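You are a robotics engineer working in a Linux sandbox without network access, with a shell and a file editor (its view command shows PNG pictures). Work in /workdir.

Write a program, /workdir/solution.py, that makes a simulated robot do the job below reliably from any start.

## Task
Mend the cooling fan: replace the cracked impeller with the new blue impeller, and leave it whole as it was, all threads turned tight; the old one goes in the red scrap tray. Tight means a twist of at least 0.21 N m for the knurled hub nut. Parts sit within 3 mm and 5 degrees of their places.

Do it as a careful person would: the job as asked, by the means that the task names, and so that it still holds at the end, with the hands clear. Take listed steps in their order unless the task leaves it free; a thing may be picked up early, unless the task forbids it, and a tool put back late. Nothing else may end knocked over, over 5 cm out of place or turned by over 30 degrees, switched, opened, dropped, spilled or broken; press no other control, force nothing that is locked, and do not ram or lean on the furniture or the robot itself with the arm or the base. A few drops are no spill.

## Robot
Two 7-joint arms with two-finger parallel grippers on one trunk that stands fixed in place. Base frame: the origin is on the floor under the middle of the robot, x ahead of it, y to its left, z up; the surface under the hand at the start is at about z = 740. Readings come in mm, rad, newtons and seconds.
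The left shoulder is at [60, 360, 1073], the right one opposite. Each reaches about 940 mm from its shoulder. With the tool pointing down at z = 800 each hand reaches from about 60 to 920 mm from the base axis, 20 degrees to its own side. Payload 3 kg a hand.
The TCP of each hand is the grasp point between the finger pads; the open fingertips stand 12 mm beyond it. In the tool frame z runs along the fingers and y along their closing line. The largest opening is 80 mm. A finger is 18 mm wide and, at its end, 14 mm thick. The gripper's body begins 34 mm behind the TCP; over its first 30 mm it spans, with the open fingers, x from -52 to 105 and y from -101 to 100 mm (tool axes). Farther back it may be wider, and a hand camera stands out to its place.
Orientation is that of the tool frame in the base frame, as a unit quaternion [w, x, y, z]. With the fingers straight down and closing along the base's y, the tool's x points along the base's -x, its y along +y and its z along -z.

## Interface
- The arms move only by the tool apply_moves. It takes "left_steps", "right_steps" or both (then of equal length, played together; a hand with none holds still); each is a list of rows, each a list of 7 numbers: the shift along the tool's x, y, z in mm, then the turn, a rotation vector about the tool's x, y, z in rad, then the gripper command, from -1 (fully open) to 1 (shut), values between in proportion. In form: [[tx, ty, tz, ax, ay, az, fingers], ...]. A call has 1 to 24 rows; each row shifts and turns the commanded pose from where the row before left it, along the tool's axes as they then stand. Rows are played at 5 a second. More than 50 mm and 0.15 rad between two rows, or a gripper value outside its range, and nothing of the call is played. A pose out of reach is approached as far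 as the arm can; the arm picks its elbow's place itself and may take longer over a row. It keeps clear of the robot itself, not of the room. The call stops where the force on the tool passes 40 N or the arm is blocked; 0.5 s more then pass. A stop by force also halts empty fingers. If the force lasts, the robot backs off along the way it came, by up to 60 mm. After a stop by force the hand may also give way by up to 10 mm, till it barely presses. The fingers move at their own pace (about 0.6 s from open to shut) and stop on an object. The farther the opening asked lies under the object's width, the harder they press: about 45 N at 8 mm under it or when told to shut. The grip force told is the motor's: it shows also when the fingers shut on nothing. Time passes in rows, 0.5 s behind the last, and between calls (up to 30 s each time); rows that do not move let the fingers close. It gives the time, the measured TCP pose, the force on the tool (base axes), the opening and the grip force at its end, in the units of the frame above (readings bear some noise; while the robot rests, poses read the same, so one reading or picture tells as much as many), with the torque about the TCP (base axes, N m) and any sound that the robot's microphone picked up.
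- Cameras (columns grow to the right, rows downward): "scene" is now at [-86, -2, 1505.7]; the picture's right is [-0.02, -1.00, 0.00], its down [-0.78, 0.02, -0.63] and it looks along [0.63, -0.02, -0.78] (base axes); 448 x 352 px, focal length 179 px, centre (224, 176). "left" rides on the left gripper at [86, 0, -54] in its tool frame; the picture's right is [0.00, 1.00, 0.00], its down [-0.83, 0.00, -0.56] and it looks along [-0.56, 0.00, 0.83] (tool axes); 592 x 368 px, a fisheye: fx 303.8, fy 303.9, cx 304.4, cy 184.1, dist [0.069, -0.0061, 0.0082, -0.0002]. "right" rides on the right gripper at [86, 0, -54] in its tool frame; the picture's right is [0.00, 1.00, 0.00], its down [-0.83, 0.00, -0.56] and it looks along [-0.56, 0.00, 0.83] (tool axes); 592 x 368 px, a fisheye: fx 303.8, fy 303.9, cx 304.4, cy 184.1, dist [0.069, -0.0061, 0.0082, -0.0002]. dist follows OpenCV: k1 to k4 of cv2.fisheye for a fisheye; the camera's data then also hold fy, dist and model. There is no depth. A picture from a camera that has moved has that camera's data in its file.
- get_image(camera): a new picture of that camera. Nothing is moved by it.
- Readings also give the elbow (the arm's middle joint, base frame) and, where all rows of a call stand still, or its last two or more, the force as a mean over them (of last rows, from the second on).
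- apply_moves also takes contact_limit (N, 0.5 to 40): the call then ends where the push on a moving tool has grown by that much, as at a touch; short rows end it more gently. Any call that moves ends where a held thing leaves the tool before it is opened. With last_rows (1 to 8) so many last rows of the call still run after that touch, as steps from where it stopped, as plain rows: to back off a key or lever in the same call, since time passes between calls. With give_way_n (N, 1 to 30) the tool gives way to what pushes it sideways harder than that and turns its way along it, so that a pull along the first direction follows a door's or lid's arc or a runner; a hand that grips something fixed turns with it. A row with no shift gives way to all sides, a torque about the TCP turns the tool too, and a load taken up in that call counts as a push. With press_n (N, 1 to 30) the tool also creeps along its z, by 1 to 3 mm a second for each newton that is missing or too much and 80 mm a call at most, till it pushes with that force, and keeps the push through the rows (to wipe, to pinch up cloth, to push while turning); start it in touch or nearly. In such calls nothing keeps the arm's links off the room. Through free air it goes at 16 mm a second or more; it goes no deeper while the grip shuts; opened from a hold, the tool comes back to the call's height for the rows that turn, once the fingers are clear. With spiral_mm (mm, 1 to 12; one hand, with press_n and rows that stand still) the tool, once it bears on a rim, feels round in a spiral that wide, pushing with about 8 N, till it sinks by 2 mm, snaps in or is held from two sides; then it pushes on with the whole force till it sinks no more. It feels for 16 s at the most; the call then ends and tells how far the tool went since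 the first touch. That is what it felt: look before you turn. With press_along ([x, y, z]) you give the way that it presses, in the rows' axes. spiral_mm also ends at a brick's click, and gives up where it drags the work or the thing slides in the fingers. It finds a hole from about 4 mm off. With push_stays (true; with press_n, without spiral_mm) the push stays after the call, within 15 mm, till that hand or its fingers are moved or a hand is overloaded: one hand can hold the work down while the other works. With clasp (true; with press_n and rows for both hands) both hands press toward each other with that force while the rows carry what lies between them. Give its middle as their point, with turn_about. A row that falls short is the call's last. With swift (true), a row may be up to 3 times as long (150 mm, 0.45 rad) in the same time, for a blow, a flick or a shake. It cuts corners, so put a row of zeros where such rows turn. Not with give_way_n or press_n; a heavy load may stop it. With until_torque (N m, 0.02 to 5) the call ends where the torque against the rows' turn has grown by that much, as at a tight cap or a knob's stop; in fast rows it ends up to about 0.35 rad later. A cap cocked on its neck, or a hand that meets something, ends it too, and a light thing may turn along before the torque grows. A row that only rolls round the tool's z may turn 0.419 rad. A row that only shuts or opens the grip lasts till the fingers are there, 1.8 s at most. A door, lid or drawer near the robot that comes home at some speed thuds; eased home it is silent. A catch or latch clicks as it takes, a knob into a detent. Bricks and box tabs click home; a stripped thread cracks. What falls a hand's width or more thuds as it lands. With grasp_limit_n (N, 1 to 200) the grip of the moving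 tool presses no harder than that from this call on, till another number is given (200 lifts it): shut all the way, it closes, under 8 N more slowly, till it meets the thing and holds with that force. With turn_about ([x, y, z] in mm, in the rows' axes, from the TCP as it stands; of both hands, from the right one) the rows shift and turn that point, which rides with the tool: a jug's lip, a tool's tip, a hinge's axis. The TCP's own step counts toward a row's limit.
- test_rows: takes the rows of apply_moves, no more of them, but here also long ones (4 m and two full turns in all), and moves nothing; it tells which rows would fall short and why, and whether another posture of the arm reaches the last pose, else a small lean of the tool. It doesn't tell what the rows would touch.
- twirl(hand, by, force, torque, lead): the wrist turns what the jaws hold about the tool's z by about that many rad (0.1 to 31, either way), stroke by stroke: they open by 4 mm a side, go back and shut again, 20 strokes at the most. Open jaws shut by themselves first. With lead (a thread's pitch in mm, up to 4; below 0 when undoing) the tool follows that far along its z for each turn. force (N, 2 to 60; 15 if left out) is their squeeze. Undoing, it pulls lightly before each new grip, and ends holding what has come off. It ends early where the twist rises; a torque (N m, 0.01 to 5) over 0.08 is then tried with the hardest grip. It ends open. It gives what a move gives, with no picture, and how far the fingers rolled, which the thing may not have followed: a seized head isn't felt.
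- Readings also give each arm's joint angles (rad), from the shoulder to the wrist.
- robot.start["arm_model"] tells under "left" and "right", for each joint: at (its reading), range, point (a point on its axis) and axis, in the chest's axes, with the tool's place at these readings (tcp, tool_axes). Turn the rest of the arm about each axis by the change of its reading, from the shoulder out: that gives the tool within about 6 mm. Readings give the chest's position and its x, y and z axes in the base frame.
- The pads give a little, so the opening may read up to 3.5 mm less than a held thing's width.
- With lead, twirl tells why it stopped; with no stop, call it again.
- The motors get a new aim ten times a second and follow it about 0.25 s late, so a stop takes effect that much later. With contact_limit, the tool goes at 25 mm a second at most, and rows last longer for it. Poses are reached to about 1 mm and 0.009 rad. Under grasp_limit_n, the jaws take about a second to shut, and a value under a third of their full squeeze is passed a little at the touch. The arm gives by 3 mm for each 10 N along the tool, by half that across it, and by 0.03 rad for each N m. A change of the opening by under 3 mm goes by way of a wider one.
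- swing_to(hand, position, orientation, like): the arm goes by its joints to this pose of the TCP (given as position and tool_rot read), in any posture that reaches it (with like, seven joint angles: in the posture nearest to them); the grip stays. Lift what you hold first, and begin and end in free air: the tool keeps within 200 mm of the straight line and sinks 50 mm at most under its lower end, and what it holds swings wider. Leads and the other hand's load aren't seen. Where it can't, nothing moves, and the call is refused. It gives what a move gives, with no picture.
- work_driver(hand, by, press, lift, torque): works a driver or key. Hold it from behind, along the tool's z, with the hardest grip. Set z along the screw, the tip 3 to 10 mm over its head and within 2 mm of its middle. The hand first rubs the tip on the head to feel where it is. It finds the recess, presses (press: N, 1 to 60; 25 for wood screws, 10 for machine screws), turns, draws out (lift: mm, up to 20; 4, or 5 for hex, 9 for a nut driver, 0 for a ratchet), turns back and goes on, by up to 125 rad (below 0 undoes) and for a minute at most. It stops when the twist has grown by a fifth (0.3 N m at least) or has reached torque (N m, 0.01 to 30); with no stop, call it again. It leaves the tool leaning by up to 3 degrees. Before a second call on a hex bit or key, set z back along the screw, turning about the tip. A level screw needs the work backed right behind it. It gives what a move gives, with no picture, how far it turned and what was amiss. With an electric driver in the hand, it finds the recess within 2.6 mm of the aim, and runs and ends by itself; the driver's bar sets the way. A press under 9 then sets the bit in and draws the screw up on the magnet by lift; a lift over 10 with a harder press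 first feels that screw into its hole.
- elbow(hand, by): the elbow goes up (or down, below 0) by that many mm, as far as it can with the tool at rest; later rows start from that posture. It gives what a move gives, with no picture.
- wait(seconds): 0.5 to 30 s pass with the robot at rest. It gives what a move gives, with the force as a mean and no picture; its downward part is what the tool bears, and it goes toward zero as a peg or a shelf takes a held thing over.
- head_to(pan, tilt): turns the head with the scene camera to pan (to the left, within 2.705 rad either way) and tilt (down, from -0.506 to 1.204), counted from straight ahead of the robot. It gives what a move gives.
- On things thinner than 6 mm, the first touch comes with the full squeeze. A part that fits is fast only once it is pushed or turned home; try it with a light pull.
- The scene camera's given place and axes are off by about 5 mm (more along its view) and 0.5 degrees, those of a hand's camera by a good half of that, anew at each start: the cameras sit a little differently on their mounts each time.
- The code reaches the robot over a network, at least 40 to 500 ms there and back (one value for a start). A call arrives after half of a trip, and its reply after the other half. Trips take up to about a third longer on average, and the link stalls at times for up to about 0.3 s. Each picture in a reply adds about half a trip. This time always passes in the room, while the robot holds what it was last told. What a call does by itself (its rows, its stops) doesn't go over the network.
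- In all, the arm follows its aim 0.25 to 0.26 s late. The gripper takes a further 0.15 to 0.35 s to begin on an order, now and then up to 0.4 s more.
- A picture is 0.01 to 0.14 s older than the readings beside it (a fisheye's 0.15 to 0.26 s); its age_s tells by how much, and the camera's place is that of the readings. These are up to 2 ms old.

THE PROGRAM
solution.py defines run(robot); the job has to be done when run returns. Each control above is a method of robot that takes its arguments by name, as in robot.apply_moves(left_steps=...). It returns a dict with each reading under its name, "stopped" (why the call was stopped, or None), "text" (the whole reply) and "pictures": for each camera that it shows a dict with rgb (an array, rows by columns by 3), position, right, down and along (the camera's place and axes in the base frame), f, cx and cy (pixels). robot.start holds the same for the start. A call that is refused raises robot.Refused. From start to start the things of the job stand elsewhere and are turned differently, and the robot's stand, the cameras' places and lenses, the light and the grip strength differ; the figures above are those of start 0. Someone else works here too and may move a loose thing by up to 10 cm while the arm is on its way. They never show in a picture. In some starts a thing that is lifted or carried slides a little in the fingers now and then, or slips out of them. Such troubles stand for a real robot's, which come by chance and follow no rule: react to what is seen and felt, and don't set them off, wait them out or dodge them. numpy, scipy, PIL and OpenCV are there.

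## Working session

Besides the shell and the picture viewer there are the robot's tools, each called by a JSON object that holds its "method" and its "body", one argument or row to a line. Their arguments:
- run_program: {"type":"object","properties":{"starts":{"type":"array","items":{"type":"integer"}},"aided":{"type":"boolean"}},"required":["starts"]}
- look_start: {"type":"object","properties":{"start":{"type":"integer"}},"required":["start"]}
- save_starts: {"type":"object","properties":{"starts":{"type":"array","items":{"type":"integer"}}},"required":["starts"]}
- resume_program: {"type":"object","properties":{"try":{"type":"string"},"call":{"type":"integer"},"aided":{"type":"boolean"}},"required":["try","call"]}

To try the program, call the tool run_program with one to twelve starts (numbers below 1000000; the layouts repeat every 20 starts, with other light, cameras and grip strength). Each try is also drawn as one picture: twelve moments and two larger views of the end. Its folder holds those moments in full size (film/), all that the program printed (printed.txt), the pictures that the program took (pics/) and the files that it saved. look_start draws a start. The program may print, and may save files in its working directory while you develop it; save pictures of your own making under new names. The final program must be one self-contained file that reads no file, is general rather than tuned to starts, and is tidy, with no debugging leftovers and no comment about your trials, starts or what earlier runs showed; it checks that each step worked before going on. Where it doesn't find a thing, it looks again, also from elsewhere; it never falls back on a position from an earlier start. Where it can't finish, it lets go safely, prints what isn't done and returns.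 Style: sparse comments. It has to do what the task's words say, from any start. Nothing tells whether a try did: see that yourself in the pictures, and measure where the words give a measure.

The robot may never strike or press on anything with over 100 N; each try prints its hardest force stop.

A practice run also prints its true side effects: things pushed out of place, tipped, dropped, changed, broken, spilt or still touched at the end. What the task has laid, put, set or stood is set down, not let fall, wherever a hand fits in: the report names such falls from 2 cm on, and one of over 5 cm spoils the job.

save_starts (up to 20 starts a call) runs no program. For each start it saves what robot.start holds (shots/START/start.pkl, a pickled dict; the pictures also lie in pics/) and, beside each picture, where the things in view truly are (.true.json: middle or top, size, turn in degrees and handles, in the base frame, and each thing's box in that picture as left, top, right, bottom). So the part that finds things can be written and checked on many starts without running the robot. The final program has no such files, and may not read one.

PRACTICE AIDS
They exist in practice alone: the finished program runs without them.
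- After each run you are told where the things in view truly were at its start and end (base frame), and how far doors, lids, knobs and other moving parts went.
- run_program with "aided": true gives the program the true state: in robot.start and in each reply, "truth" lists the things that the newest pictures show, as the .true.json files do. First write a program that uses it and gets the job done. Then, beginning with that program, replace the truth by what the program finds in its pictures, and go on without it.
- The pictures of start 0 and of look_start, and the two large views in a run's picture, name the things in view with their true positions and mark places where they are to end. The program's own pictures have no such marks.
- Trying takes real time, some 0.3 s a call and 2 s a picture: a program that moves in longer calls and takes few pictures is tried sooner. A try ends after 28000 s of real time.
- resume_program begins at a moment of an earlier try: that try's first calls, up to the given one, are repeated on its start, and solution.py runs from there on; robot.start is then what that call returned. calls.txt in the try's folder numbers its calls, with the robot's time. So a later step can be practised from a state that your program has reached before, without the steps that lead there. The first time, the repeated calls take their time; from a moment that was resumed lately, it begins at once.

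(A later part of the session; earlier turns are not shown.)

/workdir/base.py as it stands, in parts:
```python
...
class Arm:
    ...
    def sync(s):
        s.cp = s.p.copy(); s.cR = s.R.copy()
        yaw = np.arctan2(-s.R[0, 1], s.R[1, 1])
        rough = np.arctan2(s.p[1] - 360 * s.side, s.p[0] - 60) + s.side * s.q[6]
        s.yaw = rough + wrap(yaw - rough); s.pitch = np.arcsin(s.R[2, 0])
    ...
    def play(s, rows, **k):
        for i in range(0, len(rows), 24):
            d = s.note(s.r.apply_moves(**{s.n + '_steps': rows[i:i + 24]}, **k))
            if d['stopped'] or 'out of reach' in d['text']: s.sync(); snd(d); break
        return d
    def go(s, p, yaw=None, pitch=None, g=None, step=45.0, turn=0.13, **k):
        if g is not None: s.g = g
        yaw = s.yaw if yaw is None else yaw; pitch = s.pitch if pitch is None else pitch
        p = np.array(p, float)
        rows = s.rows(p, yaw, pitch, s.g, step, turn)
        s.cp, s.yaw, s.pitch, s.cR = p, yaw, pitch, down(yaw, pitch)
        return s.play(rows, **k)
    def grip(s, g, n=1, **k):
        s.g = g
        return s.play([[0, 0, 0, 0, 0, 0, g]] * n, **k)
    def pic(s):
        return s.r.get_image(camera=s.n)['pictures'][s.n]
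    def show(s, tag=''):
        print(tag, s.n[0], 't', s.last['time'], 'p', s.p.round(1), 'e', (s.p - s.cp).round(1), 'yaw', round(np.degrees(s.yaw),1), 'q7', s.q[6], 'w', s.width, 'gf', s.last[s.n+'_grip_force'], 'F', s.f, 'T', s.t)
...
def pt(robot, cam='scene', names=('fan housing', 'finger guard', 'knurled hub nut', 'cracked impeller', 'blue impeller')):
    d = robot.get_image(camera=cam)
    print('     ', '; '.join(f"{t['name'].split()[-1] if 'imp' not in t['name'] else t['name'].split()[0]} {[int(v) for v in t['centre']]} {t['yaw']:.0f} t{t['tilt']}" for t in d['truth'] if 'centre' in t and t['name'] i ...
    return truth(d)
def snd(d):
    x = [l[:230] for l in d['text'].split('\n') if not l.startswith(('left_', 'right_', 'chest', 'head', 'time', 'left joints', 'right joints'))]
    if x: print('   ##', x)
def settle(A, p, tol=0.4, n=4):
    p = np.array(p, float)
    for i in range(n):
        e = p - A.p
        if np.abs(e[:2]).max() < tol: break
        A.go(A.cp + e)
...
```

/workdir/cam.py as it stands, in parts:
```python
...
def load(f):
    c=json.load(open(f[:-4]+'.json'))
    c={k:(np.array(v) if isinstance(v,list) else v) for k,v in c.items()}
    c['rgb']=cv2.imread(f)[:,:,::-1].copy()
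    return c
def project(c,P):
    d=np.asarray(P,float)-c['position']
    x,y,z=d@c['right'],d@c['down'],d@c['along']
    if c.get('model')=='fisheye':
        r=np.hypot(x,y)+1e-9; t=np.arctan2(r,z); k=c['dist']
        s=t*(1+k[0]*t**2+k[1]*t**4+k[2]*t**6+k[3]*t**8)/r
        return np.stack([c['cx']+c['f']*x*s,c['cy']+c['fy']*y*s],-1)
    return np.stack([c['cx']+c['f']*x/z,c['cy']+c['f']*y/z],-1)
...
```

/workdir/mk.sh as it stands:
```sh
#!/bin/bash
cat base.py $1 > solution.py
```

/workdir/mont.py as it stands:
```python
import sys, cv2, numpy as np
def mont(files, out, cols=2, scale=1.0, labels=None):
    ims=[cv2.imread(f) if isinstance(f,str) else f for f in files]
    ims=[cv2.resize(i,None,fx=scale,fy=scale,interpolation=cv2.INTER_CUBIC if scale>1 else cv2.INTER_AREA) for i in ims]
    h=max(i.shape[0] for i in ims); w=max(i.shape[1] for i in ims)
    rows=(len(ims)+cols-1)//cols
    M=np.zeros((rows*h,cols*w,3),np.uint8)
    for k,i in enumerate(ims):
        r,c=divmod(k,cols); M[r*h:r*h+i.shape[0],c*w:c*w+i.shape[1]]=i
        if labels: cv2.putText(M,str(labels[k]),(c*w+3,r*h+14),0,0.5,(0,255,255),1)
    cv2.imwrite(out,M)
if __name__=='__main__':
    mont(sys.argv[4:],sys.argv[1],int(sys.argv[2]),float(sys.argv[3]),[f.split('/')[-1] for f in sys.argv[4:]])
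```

{"method": "resume_program", "body": {
  "try": "015_start0",
  "call": 174,
  "aided": true
}}

```text
start 0: the program ran to its end; ended at 509 s after 55 calls; force stops 1, the hardest at 40 N; side effects: fr nut is still touched; picture: runs/017_start0/film.png
truly, at the start (base frame, mm): fan housing middle [479.0, 3.0, 770.0], turned -108.0 degrees; blue impeller middle [591.0, 336.0, 756.0], turned -85.0 degrees; knurled hub nut middle [479.0, 3.0, 795.0], turned -108.0 degrees; finger guard middle [479.0, 3.0, 808.0], turned -108.0 degrees; cracked impeller middle [479.0, 3.0, 772.0], turned -108.0 degrees; red scrap tray top [592.0, -272.0, 744.0], turned -99.0 degrees; red scrap tray middle [592.0, -272.0, 754.0], turned -99.0 degrees; leaflet middle [851.0, 12.0, 873.0], turned -80.0 degrees
truly, at the end (base frame, mm): fan housing middle [481.0, -10.0, 770.0], turned -88.0 degrees; blue impeller middle [481.0, -10.0, 772.0], turned 21.0 degrees; knurled hub nut middle [481.0, -10.0, 795.0], turned 67.0 degrees; finger guard middle [417.0, 209.0, 758.0], turned -13.0 degrees; cracked impeller middle [593.0, -272.0, 760.0], turned -89.0 degrees; red scrap tray top [593.0, -272.0, 744.0], turned -99.0 degrees; red scrap tray middle [593.0, -272.0, 754.0], turned -99.0 degrees; leaflet middle [851.0, 12.0, 873.0], turned -80.0 degrees
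 [ 0.02  0.   -0.02]
turn r t 450.9 p [479.6  -9.3 802.8] e [0. 0. 0.] yaw -55.5 q7 1.641 w 26.8 gf 21.9 F [0.6 2.  3.7] T [ 0.02  0.02 -0.03]
      housing [480, -9, 770] -88 t0; blue [479, -9, 772] -60 t0; nut [480, -9, 799] 80 t0; guard [417, 209, 758] -13 t0; cracked [593, -272, 760] -89 t0
back r t 457.3 p [479.4  -9.  804.1] e [-0.2  0.3 -0.9] yaw 215.0 q7 -2.484 w 39.6 gf 0.0 F [-0.8 -0.2 -0.7] T [ 0.   -0.01  0.02]
turn r t 463.3 p [479.6  -9.2 803.1] e [0. 0. 0.] yaw -55.5 q7 1.625 w 26.9 gf 23.8 F [ 1.  -0.4  5.1] T [-0.07  0.1  -0.04]
      housing [480, -9, 770] -88 t0; blue [480, -9, 772] 15 t0; nut [480, -9, 798] 169 t0; guard [417, 209, 758] -13 t0; cracked [593, -272, 760] -89 t0
back r t 469.5 p [480.   -9.6 804.5] e [ 0.4 -0.4 -0.5] yaw 215.0 q7 -2.505 w 39.7 gf 0.1 F [ 0.8 -1.2 -0.1] T [-0.01 -0.02 -0.01]
turn r t 475.5 p [479.9  -9.7 804.3] e [0. 0. 0.] yaw -55.4 q7 1.602 w 26.4 gf 23.2 F [-0.4  1.   6. ] T [-0.07  0.04  0.04]
      housing [480, -10, 770] -88 t0; blue [480, -9, 772] 17 t0; nut [480, -10, 797] -100 t0; guard [417, 209, 758] -13 t0; cracked [593, -272, 760] -89 t0
back r t 481.6 p [479.9  -9.7 804. ] e [ 0.  0. -1.] yaw 215.0 q7 -2.499 w 39.7 gf 0.1 F [ 0.3  0.2 -0.2] T [ 0.01  0.02 -0.03]
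turn r t 487.4 p [480.6 -10.  803.2] e [0. 0. 0.] yaw -55.9 q7 1.607 w 26.6 gf 23.0 F [ 0.2 -2.   5.3] T [ 0.01 -0.08  0.  ]
      housing [480, -10, 770] -88 t0; blue [480, -9, 772] 17 t0; nut [480, -10, 796] -11 t0; guard [417, 209, 758] -13 t0; cracked [593, -272, 760] -89 t0
back r t 493.7 p [480.8  -9.5 805. ] e [0.2 0.5 0. ] yaw 215.0 q7 -2.515 w 39.8 gf 0.1 F [-0.6  0.2  0. ] T [-0.01 -0.02 -0.01]
turn r t 499.5 p [480.8 -10.1 803.6] e [0. 0. 0.] yaw -55.5 q7 1.593 w 26.6 gf 22.8 F [0.7 1.9 5.9] T [ 0.02 -0.06 -0.03]
      housing [481, -10, 770] -89 t0; blue [481, -10, 772] 20 t0; nut [481, -10, 795] 79 t0; guard [417, 209, 758] -13 t0; cracked [593, -272, 760] -89 t0
back r t 505.4 p [480.9 -10.5 804.9] e [ 0.1 -0.4 -0.1] yaw 215.0 q7 -2.513 w 39.4 gf 0.1 F [0.4 0.4 0.6] T [-0.02 -0.01  0.  ]
   ## ['stops so far: 1, the hardest at 40 N', 'stopped in row 3 (right hand): the torque grew by the amount asked; the commanded pose is now the measured one']
turn r t 508.3 p [480.9 -10.2 804.6] e [0. 0. 0.] yaw 201.8 q7 -2.313 w 26.7 gf 22.3 F [-3.8 -4.3  9.9] T [-0.09  0.04  0.07]
      housing [481, -10, 770] -88 t0; blue [481, -10, 772] 21 t0; nut [481, -10, 795] 67 t0; guard [417, 209, 758] -13 t0; cracked [593, -272, 760] -89 t0
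```

```bash
cd /workdir; tail -1 runs/017_start0/calls.txt; cut -c1-150 runs/017_start0/printed.txt | sed 's/; guard.*//' | head -22
```

```text
229 508.5 s get_image
 r t 394.4 p [477.4  -8.2 809.5] e [0. 0. 0.] yaw 0.8 q7 0.922 w 26.2 gf 45.2 F [-1.5  3.6  3.1] T [ 0.    0.02 -0.01]
 r t 402.8 p [478.2  -9.9 802.8] e [ 0.8 -1.7 -2.2] yaw 215.0 q7 -2.402 w 40.6 gf 0.0 F [ 0.9  0.4 -0.6] T [ 0.01  0.02 -0.03]
turn r t 409.0 p [479.5 -10.  801.6] e [0. 0. 0.] yaw -56.6 q7 1.723 w 26.8 gf 21.3 F [ 0.  -2.2  4.8] T [-0.03  0.1   0.  ]
      housing [479, -9, 770] -88 t0; blue [479, -10, 772] -83 t0; nut [479, -9, 802] 167 t0
   ## ['stops so far: 1, the hardest at 40 N', 'stopped in row 3 (right hand): the force on the tool passed its limit at 40 N (the readings are from a
back r t 421.1 p [478.5 -10.2 803.9] e [-1.  -0.2 -1.1] yaw 215.0 q7 -2.44 w 40.1 gf 0.0 F [-0.1  0.6 -1.1] T [-0.02  0.03  0.02]
turn r t 426.9 p [479.4 -10.1 802.7] e [0. 0. 0.] yaw -55.4 q7 1.688 w 26.5 gf 26.6 F [-0.8 -0.6  3.5] T [-0.04  0.03  0.  ]
      housing [479, -9, 770] -88 t0; blue [479, -10, 772] -81 t0; nut [479, -9, 801] -101 t0
back r t 433.0 p [479.8 -10.3 805. ] e [ 0.4 -0.2  0. ] yaw 215.0 q7 -2.442 w 40.4 gf 0.1 F [ 0.4 -0.5  0.6] T [ 0.03  0.04 -0.01]
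turn r t 438.8 p [479.7  -9.9 803.6] e [0. 0. 0.] yaw -55.5 q7 1.669 w 26.9 gf 22.5 F [1.6 2.1 7. ] T [-0.03  0.05 -0.03]
      housing [480, -10, 770] -88 t0; blue [480, -10, 772] -60 t0; nut [480, -10, 800] -11 t0
back r t 444.9 p [479.1  -9.1 804.2] e [-0.6  0.8 -0.8] yaw 215.0 q7 -2.477 w 40.0 gf 0.1 F [-0.3 -0.4 -0.3] T [ 0.02  0.   -0.02]
turn r t 450.9 p [479.6  -9.3 802.8] e [0. 0. 0.] yaw -55.5 q7 1.641 w 26.8 gf 21.9 F [0.6 2.  3.7] T [ 0.02  0.02 -0.03]
      housing [480, -9, 770] -88 t0; blue [479, -9, 772] -60 t0; nut [480, -9, 799] 80 t0
back r t 457.3 p [479.4  -9.  804.1] e [-0.2  0.3 -0.9] yaw 215.0 q7 -2.484 w 39.6 gf 0.0 F [-0.8 -0.2 -0.7] T [ 0.   -0.01  0.02]
turn r t 463.3 p [479.6  -9.2 803.1] e [0. 0. 0.] yaw -55.5 q7 1.625 w 26.9 gf 23.8 F [ 1.  -0.4  5.1] T [-0.07  0.1  -0.04]
      housing [480, -9, 770] -88 t0; blue [480, -9, 772] 15 t0; nut [480, -9, 798] 169 t0
back r t 469.5 p [480.   -9.6 804.5] e [ 0.4 -0.4 -0.5] yaw 215.0 q7 -2.505 w 39.7 gf 0.1 F [ 0.8 -1.2 -0.1] T [-0.01 -0.02 -0.01]
turn r t 475.5 p [479.9  -9.7 804.3] e [0. 0. 0.] yaw -55.4 q7 1.602 w 26.4 gf 23.2 F [-0.4  1.   6. ] T [-0.07  0.04  0.04]
      housing [480, -10, 770] -88 t0; blue [480, -9, 772] 17 t0; nut [480, -10, 797] -100 t0
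back r t 481.6 p [479.9  -9.7 804. ] e [ 0.  0. -1.] yaw 215.0 q7 -2.499 w 39.7 gf 0.1 F [ 0.3  0.2 -0.2] T [ 0.01  0.02 -0.03]
turn r t 487.4 p [480.6 -10.  803.2] e [0. 0. 0.] yaw -55.9 q7 1.607 w 26.6 gf 23.0 F [ 0.2 -2.   5.3] T [ 0.01 -0.08  0.  ]
```

```bash
cd /workdir; cat > e14.py <<'E'
def run(robot):
    L = Arm(robot, 'left'); R = Arm(robot, 'right'); R.g = 1; R.show()
    R.grip(1, grasp_limit_n=200)
    for i in range(22):
        d = R.play([[0, 0, 0, 0, 0, 0.025, 1]] * 2 + [[0, 0, 0, 0, 0, 0, 1]] * 4, press_n=20); R.sync(); R.show('turn'); snd(d)
        if i % 3 == 0: pt(robot, names=('fan housing', 'knurled hub nut'))
        if i == 0: print(d['text'])
E
./mk.sh e14.py
```

```text
(no output)
```

{"method": "resume_program", "body": {
  "try": "017_start0",
  "call": 229,
  "aided": true
}}

```text
start 0: the program ran to its end; ended at 555 s after 31 calls; force stops 1, the hardest at 40 N; side effects: fr nut is still touched; picture: runs/018_start0/film.png
truly, at the start (base frame, mm): fan housing middle [479.0, 3.0, 770.0], turned -108.0 degrees; blue impeller middle [591.0, 336.0, 756.0], turned -85.0 degrees; knurled hub nut middle [479.0, 3.0, 795.0], turned -108.0 degrees; finger guard middle [479.0, 3.0, 808.0], turned -108.0 degrees; cracked impeller middle [479.0, 3.0, 772.0], turned -108.0 degrees; red scrap tray top [592.0, -272.0, 744.0], turned -99.0 degrees; red scrap tray middle [592.0, -272.0, 754.0], turned -99.0 degrees; leaflet middle [851.0, 12.0, 873.0], turned -80.0 degrees
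truly, at the end (base frame, mm): fan housing middle [481.0, -8.0, 770.0], turned -90.0 degrees; blue impeller middle [481.0, -8.0, 772.0], turned 19.0 degrees; knurled hub nut middle [481.0, -8.0, 795.0], turned 42.0 degrees; finger guard middle [417.0, 209.0, 758.0], turned -13.0 degrees; cracked impeller middle [593.0, -272.0, 760.0], turned -89.0 degrees; red scrap tray top [593.0, -272.0, 744.0], turned -99.0 degrees; red scrap tray middle [593.0, -272.0, 754.0], turned -99.0 degrees; leaflet middle [851.0, 12.0, 873.0], turned -80.0 degrees
.873 w 27.0 gf 45.1 F [-1.  -5.1 18.5] T [ 0.26 -0.03  0.28]
   ## ['stops so far: 1, the hardest at 40 N']
      housing [481, -10, 770] -88 t0; nut [481, -10, 795] 48 t0
turn r t 532.6 p [482.9  -9.9 801.9] e [0. 0. 0.] yaw 170.9 q7 -1.831 w 27.0 gf 45.1 F [-1.9 -7.  21.6] T [-0.04  0.1   0.23]
   ## ['stops so far: 1, the hardest at 40 N']
turn r t 534.5 p [483.2 -10.  801.9] e [0. 0. 0.] yaw 168.0 q7 -1.789 w 27.0 gf 44.9 F [-1.9 -6.7 24.1] T [-0.25  0.07  0.2 ]
   ## ['stops so far: 1, the hardest at 40 N']
turn r t 536.4 p [483.3 -10.2 801.9] e [0. 0. 0.] yaw 164.7 q7 -1.737 w 27.0 gf 45.4 F [ 2.  -5.7 22.5] T [-0.39  0.15  0.11]
   ## ['stops so far: 1, the hardest at 40 N']
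      housing [481, -10, 770] -88 t0; nut [481, -10, 795] 47 t0
turn r t 538.7 p [483.1 -10.3 802. ] e [0. 0. 0.] yaw 162.1 q7 -1.693 w 26.9 gf 44.9 F [ 0.5 -1.9 15.7] T [-0.31  0.1   0.19]
   ## ['stops so far: 1, the hardest at 40 N']
turn r t 540.6 p [483.4 -10.6 802. ] e [0. 0. 0.] yaw 159.0 q7 -1.649 w 26.5 gf 45.0 F [ 0.7 -3.7 20.4] T [-0.39  0.14  0.04]
   ## ['stops so far: 1, the hardest at 40 N']
turn r t 542.5 p [483.3 -10.6 801.9] e [0. 0. 0.] yaw 156.0 q7 -1.606 w 26.4 gf 44.8 F [-3.2 -6.9 23.6] T [-0.17  0.08  0.01]
   ## ['stops so far: 1, the hardest at 40 N']
      housing [481, -10, 770] -88 t0; nut [481, -10, 795] 47 t0
turn r t 544.8 p [483.2 -10.7 802. ] e [0. 0. 0.] yaw 153.2 q7 -1.562 w 26.3 gf 44.4 F [-1.9 -5.8 20.4] T [ 0.25 -0.03  0.13]
   ## ['stops so far: 1, the hardest at 40 N']
turn r t 546.7 p [483.1 -10.8 802. ] e [0. 0. 0.] yaw 150.7 q7 -1.525 w 26.5 gf 43.7 F [-0.1 -1.9 17.7] T [-0.13  0.    0.26]
   ## ['stops so far: 1, the hardest at 40 N']
turn r t 548.6 p [483.1 -10.7 802. ] e [0. 0. 0.] yaw 148.0 q7 -1.482 w 26.5 gf 44.0 F [ 0.6 -4.  20.1] T [-0.24  0.24  0.22]
   ## ['stops so far: 1, the hardest at 40 N']
      housing [481, -9, 770] -88 t0; nut [481, -9, 795] 46 t0
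turn r t 550.9 p [483.2 -10.4 801.9] e [0. 0. 0.] yaw 145.3 q7 -1.442 w 26.5 gf 43.9 F [-2.1 -4.8 20.4] T [ 0.18 -0.15  0.43]
   ## ['stops so far: 1, the hardest at 40 N']
turn r t 552.8 p [482.9  -9.6 801.9] e [0. 0. 0.] yaw 142.3 q7 -1.395 w 26.6 gf 44.8 F [ 2.2 -0.8 18.1] T [-0.13  0.04  0.29]
   ## ['stops so far: 1, the hardest at 40 N']
turn r t 554.7 p [482.8  -9.6 801.9] e [0. 0. 0.] yaw 139.7 q7 -1.353 w 26.6 gf 44.7 F [ 1.9 -1.1 18.7] T [-0.26  0.28  0.44]
   ## ['stops so far: 1, the hardest at 40 N']
      housing [481, -8, 770] -90 t0; nut [481, -8, 795] 42 t0
```

```bash
cd /workdir; tail -1 runs/018_start0/calls.txt; cut -c1-150 runs/018_start0/printed.txt | grep -v "##.*40 N'\]" | sed 's/e \[0. 0. 0.\]//' | grep -v '^left\|^chest\|^head' | head -50
```

```text
260 554.9 s get_image
 r t 508.5 p [480.9 -10.2 804.7]  yaw 201.8 q7 -2.313 w 27.1 gf 22.1 F [-0.6 -1.1  0. ] T [-0.01  0.02  0.07]
turn r t 512.0 p [481.1 -10.1 804.3]  yaw 199.0 q7 -2.269 w 26.4 gf 44.3 F [-4.9 -3.7 18.2] T [-0.08  0.02  0.08]
      housing [481, -10, 770] -88 t0; nut [481, -10, 795] 65 t0
time: 512.0
right_position: [481.1, -10.1, 804.3]
right_tool_rot: [-0.001, 0.986, 0.165, -0.001]
right_wrist_force: [-4.9, -3.7, 18.2]
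right_mean force: [-5.2, -4.55, 19.48]
right_ft_torque: [-0.08, 0.02, 0.08]
right_grip_width: 26.4
right_grip_force: 44.3
right_joint angles: [-0.08, 0.637, 0.731, 2.168, -0.757, 0.614, -2.269]
right_elbow: [299.9, -323.4, 1290.1]
right joints allow a turn about the tool's z of: [5.585, -1.571]
stops so far: 1, the hardest at 40 N
turn r t 514.3 p [481.3 -10.  803.9]  yaw 196.1 q7 -2.217 w 26.4 gf 44.3 F [-4.5 -5.9 18.8] T [-0.07  0.03  0.07]
turn r t 516.2 p [481.4 -10.  803.5]  yaw 193.6 q7 -2.18 w 26.4 gf 44.4 F [-5.3 -4.4 18. ] T [-0.01  0.01  0.12]
turn r t 518.1 p [481.4  -9.9 803.1]  yaw 190.7 q7 -2.135 w 26.4 gf 44.5 F [-2.7 -4.8 21.1] T [-0.04  0.07  0.18]
      housing [481, -10, 770] -88 t0; nut [481, -10, 795] 58 t0
turn r t 520.4 p [481.5  -9.9 802.8]  yaw 188.0 q7 -2.094 w 26.4 gf 43.6 F [-3.9 -5.  19.6] T [-0.05  0.06  0.25]
turn r t 522.3 p [481.5 -10.  802.5]  yaw 185.2 q7 -2.046 w 26.4 gf 44.5 F [-2.2 -5.8 18.3] T [-0.03  0.07  0.23]
turn r t 524.2 p [481.7 -10.  802.1]  yaw 182.1 q7 -2.004 w 26.9 gf 44.5 F [-1.5 -3.5 17.9] T [-0.26  0.05  0.34]
      housing [481, -10, 770] -88 t0; nut [481, -10, 795] 52 t0
turn r t 526.5 p [481.9  -9.8 802. ]  yaw 179.7 q7 -1.963 w 26.9 gf 44.6 F [-2.9 -2.4 18.4] T [ 0.31 -0.02  0.26]
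turn r t 528.4 p [482.4  -9.9 802.1]  yaw 176.8 q7 -1.92 w 27.0 gf 44.6 F [-2.2 -0.9 17. ] T [-0.42  0.08  0.27]
turn r t 530.3 p [482.8 -10.  802.1]  yaw 173.7 q7 -1.873 w 27.0 gf 45.1 F [-1.  -5.1 18.5] T [ 0.26 -0.03  0.28]
      housing [481, -10, 770] -88 t0; nut [481, -10, 795] 48 t0
turn r t 532.6 p [482.9  -9.9 801.9]  yaw 170.9 q7 -1.831 w 27.0 gf 45.1 F [-1.9 -7.  21.6] T [-0.04  0.1   0.23]
turn r t 534.5 p [483.2 -10.  801.9]  yaw 168.0 q7 -1.789 w 27.0 gf 44.9 F [-1.9 -6.7 24.1] T [-0.25  0.07  0.2 ]
turn r t 536.4 p [483.3 -10.2 801.9]  yaw 164.7 q7 -1.737 w 27.0 gf 45.4 F [ 2.  -5.7 22.5] T [-0.39  0.15  0.11]
      housing [481, -10, 770] -88 t0; nut [481, -10, 795] 47 t0
turn r t 538.7 p [483.1 -10.3 802. ]  yaw 162.1 q7 -1.693 w 26.9 gf 44.9 F [ 0.5 -1.9 15.7] T [-0.31  0.1   0.19]
turn r t 540.6 p [483.4 -10.6 802. ]  yaw 159.0 q7 -1.649 w 26.5 gf 45.0 F [ 0.7 -3.7 20.4] T [-0.39  0.14  0.04]
turn r t 542.5 p [483.3 -10.6 801.9]  yaw 156.0 q7 -1.606 w 26.4 gf 44.8 F [-3.2 -6.9 23.6] T [-0.17  0.08  0.01]
      housing [481, -10, 770] -88 t0; nut [481, -10, 795] 47 t0
turn r t 544.8 p [483.2 -10.7 802. ]  yaw 153.2 q7 -1.562 w 26.3 gf 44.4 F [-1.9 -5.8 20.4] T [ 0.25 -0.03  0.13]
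turn r t 546.7 p [483.1 -10.8 802. ]  yaw 150.7 q7 -1.525 w 26.5 gf 43.7 F [-0.1 -1.9 17.7] T [-0.13  0.    0.26]
turn r t 548.6 p [483.1 -10.7 802. ]  yaw 148.0 q7 -1.482 w 26.5 gf 44.0 F [ 0.6 -4.  20.1] T [-0.24  0.24  0.22]
      housing [481, -9, 770] -88 t0; nut [481, -9, 795] 46 t0
turn r t 550.9 p [483.2 -10.4 801.9]  yaw 145.3 q7 -1.442 w 26.5 gf 43.9 F [-2.1 -4.8 20.4] T [ 0.18 -0.15  0.43]
turn r t 552.8 p [482.9  -9.6 801.9]  yaw 142.3 q7 -1.395 w 26.6 gf 44.8 F [ 2.2 -0.8 18.1] T [-0.13  0.04  0.29]
turn r t 554.7 p [482.8  -9.6 801.9]  yaw 139.7 q7 -1.353 w 26.6 gf 44.7 F [ 1.9 -1.1 18.7] T [-0.26  0.28  0.44]
      housing [481, -8, 770] -90 t0; nut [481, -8, 795] 42 t0
```

```bash
cd /workdir; cat > e15.py <<'E'
def run(robot):
    L = Arm(robot, 'left'); R = Arm(robot, 'right')
    R.grip(0); R.go(R.p + 80 * Z); R.go([450, -400, 950], 0, 0)
    fan = np.array([481, -8, 0.]); g = np.array([417, 209, 0.])
    L.go(g + 860 * Z, 0, 0, g=-0.3); L.pic(); L.go(g + 800 * Z); settle(L, g + 800 * Z)
    L.go(g + 760 * Z, contact_limit=3, step=3); L.show('touch')
    L.go(L.p + 3 * Z); L.grip(1); L.show(); L.pic(); pt(robot)
    L.go(g + 860 * Z); L.pic(); L.go(fan + 860 * Z); L.pic()
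    for off in ([5, 0, 0], [0, 3, 0], [-2, 0, 0], [0, 0, 0]):
        L.go(fan + off + 845 * Z, 0, 0); settle(L, fan + off + 845 * Z); L.show(str(off))
        d = L.go(L.cp - 30 * Z, contact_limit=4, step=2); L.show('down'); T = pt(robot, names=('fan housing', 'finger guard'))
        fan[:2] = T['fan housing']['centre'][:2]
        if off != [0, 0, 0]: L.go(L.cp + (845 - L.p[2]) * Z, step=5); snd(L.last)
    for i in range(9):
        d = L.go(L.cp - 1.2 * Z); L.show('push'); snd(d)
    pt(robot, names=('fan housing', 'finger guard')); L.pic()
E
./mk.sh e15.py
```

```text
(no output)
```

{"method": "resume_program", "body": {
  "try": "018_start0",
  "call": 260,
  "aided": true
}}

```text
start 0: the program ran to its end; ended at 622 s after 59 calls; force stops 0; side effects: fr guard is still touched; picture: runs/019_start0/film.png
truly, at the start (base frame, mm): fan housing middle [479.0, 3.0, 770.0], turned -108.0 degrees; blue impeller middle [591.0, 336.0, 756.0], turned -85.0 degrees; knurled hub nut middle [479.0, 3.0, 795.0], turned -108.0 degrees; finger guard middle [479.0, 3.0, 808.0], turned -108.0 degrees; cracked impeller middle [479.0, 3.0, 772.0], turned -108.0 degrees; red scrap tray top [592.0, -272.0, 744.0], turned -99.0 degrees; red scrap tray middle [592.0, -272.0, 754.0], turned -99.0 degrees; leaflet middle [851.0, 12.0, 873.0], turned -80.0 degrees
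truly, at the end (base frame, mm): fan housing middle [482.0, -8.0, 770.0], turned -90.0 degrees; blue impeller middle [482.0, -7.0, 772.0], turned 19.0 degrees; knurled hub nut middle [482.0, -8.0, 795.0], turned 42.0 degrees; finger guard middle [482.0, -8.0, 808.0], turned -9.0 degrees; cracked impeller middle [593.0, -272.0, 760.0], turned -89.0 degrees; red scrap tray top [593.0, -272.0, 744.0], turned -99.0 degrees; red scrap tray middle [593.0, -272.0, 754.0], turned -99.0 degrees; leaflet middle [851.0, 12.0, 873.0], turned -80.0 degrees
 by as much as was asked; the commanded pose now lies on the row's line, as far along as the tool got"]
down l t 603.9 p [480.1  -8.1 832.2] e [0. 0. 0.] yaw 0.3 q7 0.808 w 34.6 gf 42.8 F [ 0.6  0.3 -2.7] T [-0.05 -0.02  0.  ]
      housing [481, -8, 770] -90 t0; guard [481, -8, 808] -9 t0
   ## ['stops so far: 1, the hardest at 40 N']
[0, 0, 0] l t 610.3 p [481.3  -8.6 845.1] e [ 0.1 -0.4  1.5] yaw 0.0 q7 0.808 w 34.6 gf 43.0 F [ 0.1  0.7 -6.7] T [-0.02  0.    0.  ]
   ## ['stops so far: 1, the hardest at 40 N', "stopped in row 8 (left hand): the force on the tool changed by as much as was asked; the commanded pose now lies on the row's line, as far along as the tool got"]
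down l t 612.7 p [481.7  -7.9 832.4] e [0. 0. 0.] yaw 0.2 q7 0.812 w 34.6 gf 42.6 F [-0.3  0.6 -5.8] T [0.   0.08 0.02]
      housing [483, -8, 770] -90 t0; guard [483, -8, 808] -9 t0
push l t 613.9 p [481.   -7.7 832.6] e [-0.7  0.2  1.4] yaw 0.2 q7 0.813 w 34.6 gf 43.0 F [ 0.2  1.1 -1.8] T [0.01 0.04 0.1 ]
   ## ['stops so far: 1, the hardest at 40 N']
push l t 614.9 p [480.8  -7.7 832.6] e [-0.9  0.2  2.6] yaw 0.2 q7 0.813 w 34.6 gf 42.9 F [-1.   0.4  1.1] T [0.04 0.02 0.06]
   ## ['stops so far: 1, the hardest at 40 N']
push l t 615.8 p [480.8  -7.7 832.6] e [-0.9  0.2  3.8] yaw 0.2 q7 0.813 w 34.6 gf 43.2 F [-1.8  1.7  2.4] T [-0.1   0.04  0.02]
   ## ['stops so far: 1, the hardest at 40 N']
push l t 616.7 p [480.8  -7.7 832.6] e [-0.9  0.2  5. ] yaw 0.2 q7 0.813 w 34.6 gf 43.1 F [-0.5  0.9  4.6] T [-0.03  0.09 -0.07]
   ## ['stops so far: 1, the hardest at 40 N']
push l t 617.6 p [480.8  -7.7 832.6] e [-0.9  0.2  6.2] yaw 0.2 q7 0.813 w 34.6 gf 42.9 F [-2.9  2.7  9.8] T [-0.04  0.08  0.03]
   ## ['stops so far: 1, the hardest at 40 N']
push l t 618.6 p [480.8  -7.7 832.6] e [-0.9  0.2  7.4] yaw 0.2 q7 0.813 w 34.6 gf 42.4 F [-2.9  3.8 11.5] T [0.08 0.07 0.08]
   ## ['stops so far: 1, the hardest at 40 N']
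push l t 619.5 p [481.3  -8.  832.6] e [-0.4 -0.1  8.6] yaw 0.2 q7 0.813 w 34.6 gf 42.2 F [-5.7  3.8 14. ] T [ 0.05 -0.03  0.03]
   ## ['stops so far: 1, the hardest at 40 N']
push l t 620.4 p [481.3  -8.  832.5] e [-0.4 -0.1  9.7] yaw 0.2 q7 0.813 w 34.6 gf 42.9 F [-5.5  5.3 15.6] T [0.   0.07 0.05]
   ## ['stops so far: 1, the hardest at 40 N']
push l t 621.3 p [481.3  -8.  832.5] e [-0.4 -0.1 10.9] yaw 0.2 q7 0.813 w 34.6 gf 42.7 F [-5.7  6.1 18.6] T [0.02 0.12 0.  ]
   ## ['stops so far: 1, the hardest at 40 N']
      housing [482, -8, 770] -90 t0; guard [482, -8, 808] -9 t0
```

```bash
cd /workdir; tail -1 runs/019_start0/calls.txt; cut -c1-150 runs/019_start0/printed.txt | grep -v "##.*40 N'\]" | grep -v 'stopped in row' | head -14
```

```text
319 621.9 s get_image
touch l t 572.6 p [416.1 209.3 773.8] e [0. 0. 0.] yaw -0.1 q7 0.442 w 52.0 gf 0.0 F [-0.2 -0.7 -0.2] T [ 0.02  0.01 -0.01]
 l t 575.4 p [416.1 209.3 776.8] e [0. 0. 0.] yaw -0.1 q7 0.442 w 35.0 gf 45.1 F [ 0.1 -0.6 -0.1] T [ 0.02 -0.01  0.02]
      housing [481, -8, 770] -90 t0; blue [481, -8, 772] 19 t0; nut [481, -8, 795] 42 t0; guard [417, 209, 759] -13 t0; cracked [593, -272, 760] -89 t
[5, 0, 0] l t 584.9 p [485.6  -8.3 845.2] e [ 0.1 -0.1  1.6] yaw 0.0 q7 0.787 w 35.0 gf 45.2 F [ 0.9  0.7 -0.4] T [-0.01  0.    0.  ]
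down l t 587.7 p [485.9  -8.1 829.1] e [0. 0. 0.] yaw -0.1 q7 0.791 w 35.0 gf 45.3 F [-0.5  0.1  0.5] T [-0.06  0.02  0.03]
      housing [481, -8, 770] -90 t0; guard [486, -8, 811] -13 t2
[0, 3, 0] l t 593.3 p [480.7  -4.7 845.2] e [-0.7 -0.2 -0.5] yaw 0.0 q7 0.789 w 34.6 gf 43.1 F [-0.9  0.  -0.7] T [ 0.04  0.01 -0.01]
down l t 595.4 p [481.1  -4.9 837.5] e [0. 0. 0.] yaw -0.2 q7 0.791 w 34.6 gf 42.3 F [ 0.4 -0.4  1.2] T [-0.12 -0.05 -0.03]
      housing [481, -8, 770] -90 t0; guard [482, -5, 813] -10 t0
[-2, 0, 0] l t 601.4 p [479.5  -7.4 845.1] e [-0.1  0.7 -1. ] yaw 0.0 q7 0.81 w 34.6 gf 42.3 F [ 0.6  0.8 -0.8] T [-0.02 -0.01  0.02]
down l t 603.9 p [480.1  -8.1 832.2] e [0. 0. 0.] yaw 0.3 q7 0.808 w 34.6 gf 42.8 F [ 0.6  0.3 -2.7] T [-0.05 -0.02  0.  ]
      housing [481, -8, 770] -90 t0; guard [481, -8, 808] -9 t0
[0, 0, 0] l t 610.3 p [481.3  -8.6 845.1] e [ 0.1 -0.4  1.5] yaw 0.0 q7 0.808 w 34.6 gf 43.0 F [ 0.1  0.7 -6.7] T [-0.02  0.    0.  ]
down l t 612.7 p [481.7  -7.9 832.4] e [0. 0. 0.] yaw 0.2 q7 0.812 w 34.6 gf 42.6 F [-0.3  0.6 -5.8] T [0.   0.08 0.02]
```

```bash
cd /workdir; grep -o "heard[^']*" runs/01[5-9]_start0/printed.txt; cat > t1.py <<'E'
from cam import *
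from mont import mont
ims=[]
for s in range(20):
    c=load(f'shots/{s}/pics/000_scene.png')
    res=3
    X,Y=np.meshgrid(np.arange(1050,150,-res),np.arange(600,-600,-res),indexing='ij')
    uv=project(c,np.stack([X,Y,np.full_like(X,740)],-1)).astype(np.float32)
    im=cv2.remap(c['rgb'],uv[...,0],uv[...,1],cv2.INTER_LINEAR)[:,:,::-1].copy()
    for x in (300,500,700):
        for y in (-400,-200,0,200,400): cv2.circle(im,(int((600-y)/res),int((1050-x)/res)),1,(0,255,255),-1)
    ims.append(im)
    T={t['name']:t for t in json.load(open(f'shots/{s}/pics/000_scene.true.json'))['things']}
    f=np.array(T['fan housing']['centre'][:2]);t=np.array(T['red scrap tray']['centre'][:2])-f;b=np.array(T['blue impeller']['centre'][:2])-f
    print(s,f,'tray',round(np.hypot(*t)),round(np.degrees(np.arctan2(t[1],t[0]))),'blue',round(np.hypot(*b)),round(np.degrees(np.arctan2(b[1],b[0]))),'f',c['f'],c['position'],[load(f'shots/{s}/pics/000_{h}.png')['f'] for h in ('left','right')])
mont(ims,'v/a.png',4,1,list(range(20)))
E
python3 t1.py
```

```text
runs/019_start0/printed.txt:heard: snap
0 [479.   3.] tray 297 -68 blue 351 71 f 178.7 [ -86.    -2.  1505.7] [303.8, 303.8]
1 [540.  53.] tray 333 -67 blue 290 51 f 232.1 [ -83.3    2.5 1509.5] [303.8, 303.8]
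2 [640. 127.] tray 264 -89 blue 253 100 f 221.7 [ -81.1    7.1 1513.4] [303.8, 303.8]
3 [615. -60.] tray 252 -91 blue 252 80 f 226.2 [ -82.   -13.6 1513.4] [303.8, 303.8]
4 [685. -63.] tray 256 -107 blue 283 117 f 210.2 [-8.2800e+01 -4.0000e-01  1.5103e+03] [303.8, 303.8]
5 [660.  49.] tray 321 -95 blue 228 82 f 206.9 [ -79.7   -1.8 1515.4] [303.8, 303.8]
6 [613.  59.] tray 290 -89 blue 235 74 f 172.2 [ -81.8   -1.6 1511.8] [303.8, 303.8]
7 [617. -36.] tray 263 -115 blue 258 122 f 193.4 [ -86.2  -10.2 1506.3] [303.8, 303.8]
8 [499.  31.] tray 254 -77 blue 242 75 f 184.1 [ -86.5   -3.9 1505.2] [303.8, 303.8]
9 [654.  33.] tray 275 -113 blue 253 107 f 209.7 [ -83.4    5.3 1509.6] [303.8, 303.8]
10 [628.  72.] tray 297 -105 blue 257 104 f 169.0 [ -83.4   -2.3 1509.5] [303.8, 303.8]
11 [ 572. -119.] tray 259 -91 blue 244 87 f 207.2 [ -83.7  -11.1 1510. ] [303.8, 303.8]
12 [653.  37.] tray 278 -94 blue 224 94 f 195.4 [ -84.9    2.3 1507.2] [303.8, 303.8]
13 [612. -16.] tray 267 -92 blue 238 153 f 194.5 [ -87.1  -12.1 1505.4] [303.8, 303.8]
14 [ 747. -117.] tray 269 -121 blue 231 86 f 204.1 [ -79.1  -20.7 1521.3] [303.8, 303.8]
15 [560.  54.] tray 321 -68 blue 233 72 f 172.3 [ -82.7    3.5 1510.5] [303.8, 303.8]
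16 [599.  13.] tray 264 -85 blue 273 87 f 184.8 [ -80.9   -2.5 1511.4] [303.8, 303.8]
17 [568. -49.] tray 232 -80 blue 278 77 f 199.6 [ -83.6   -7.8 1509.7] [303.8, 303.8]
18 [622. -94.] tray 298 -89 blue 246 104 f 210.5 [ -82.4  -17.4 1513.7] [303.8, 303.8]
19 [758.  94.] tray 284 -95 blue 242 108 f 183.9 [ -79.9    4.5 1515.2] [303.8, 303.8]
```

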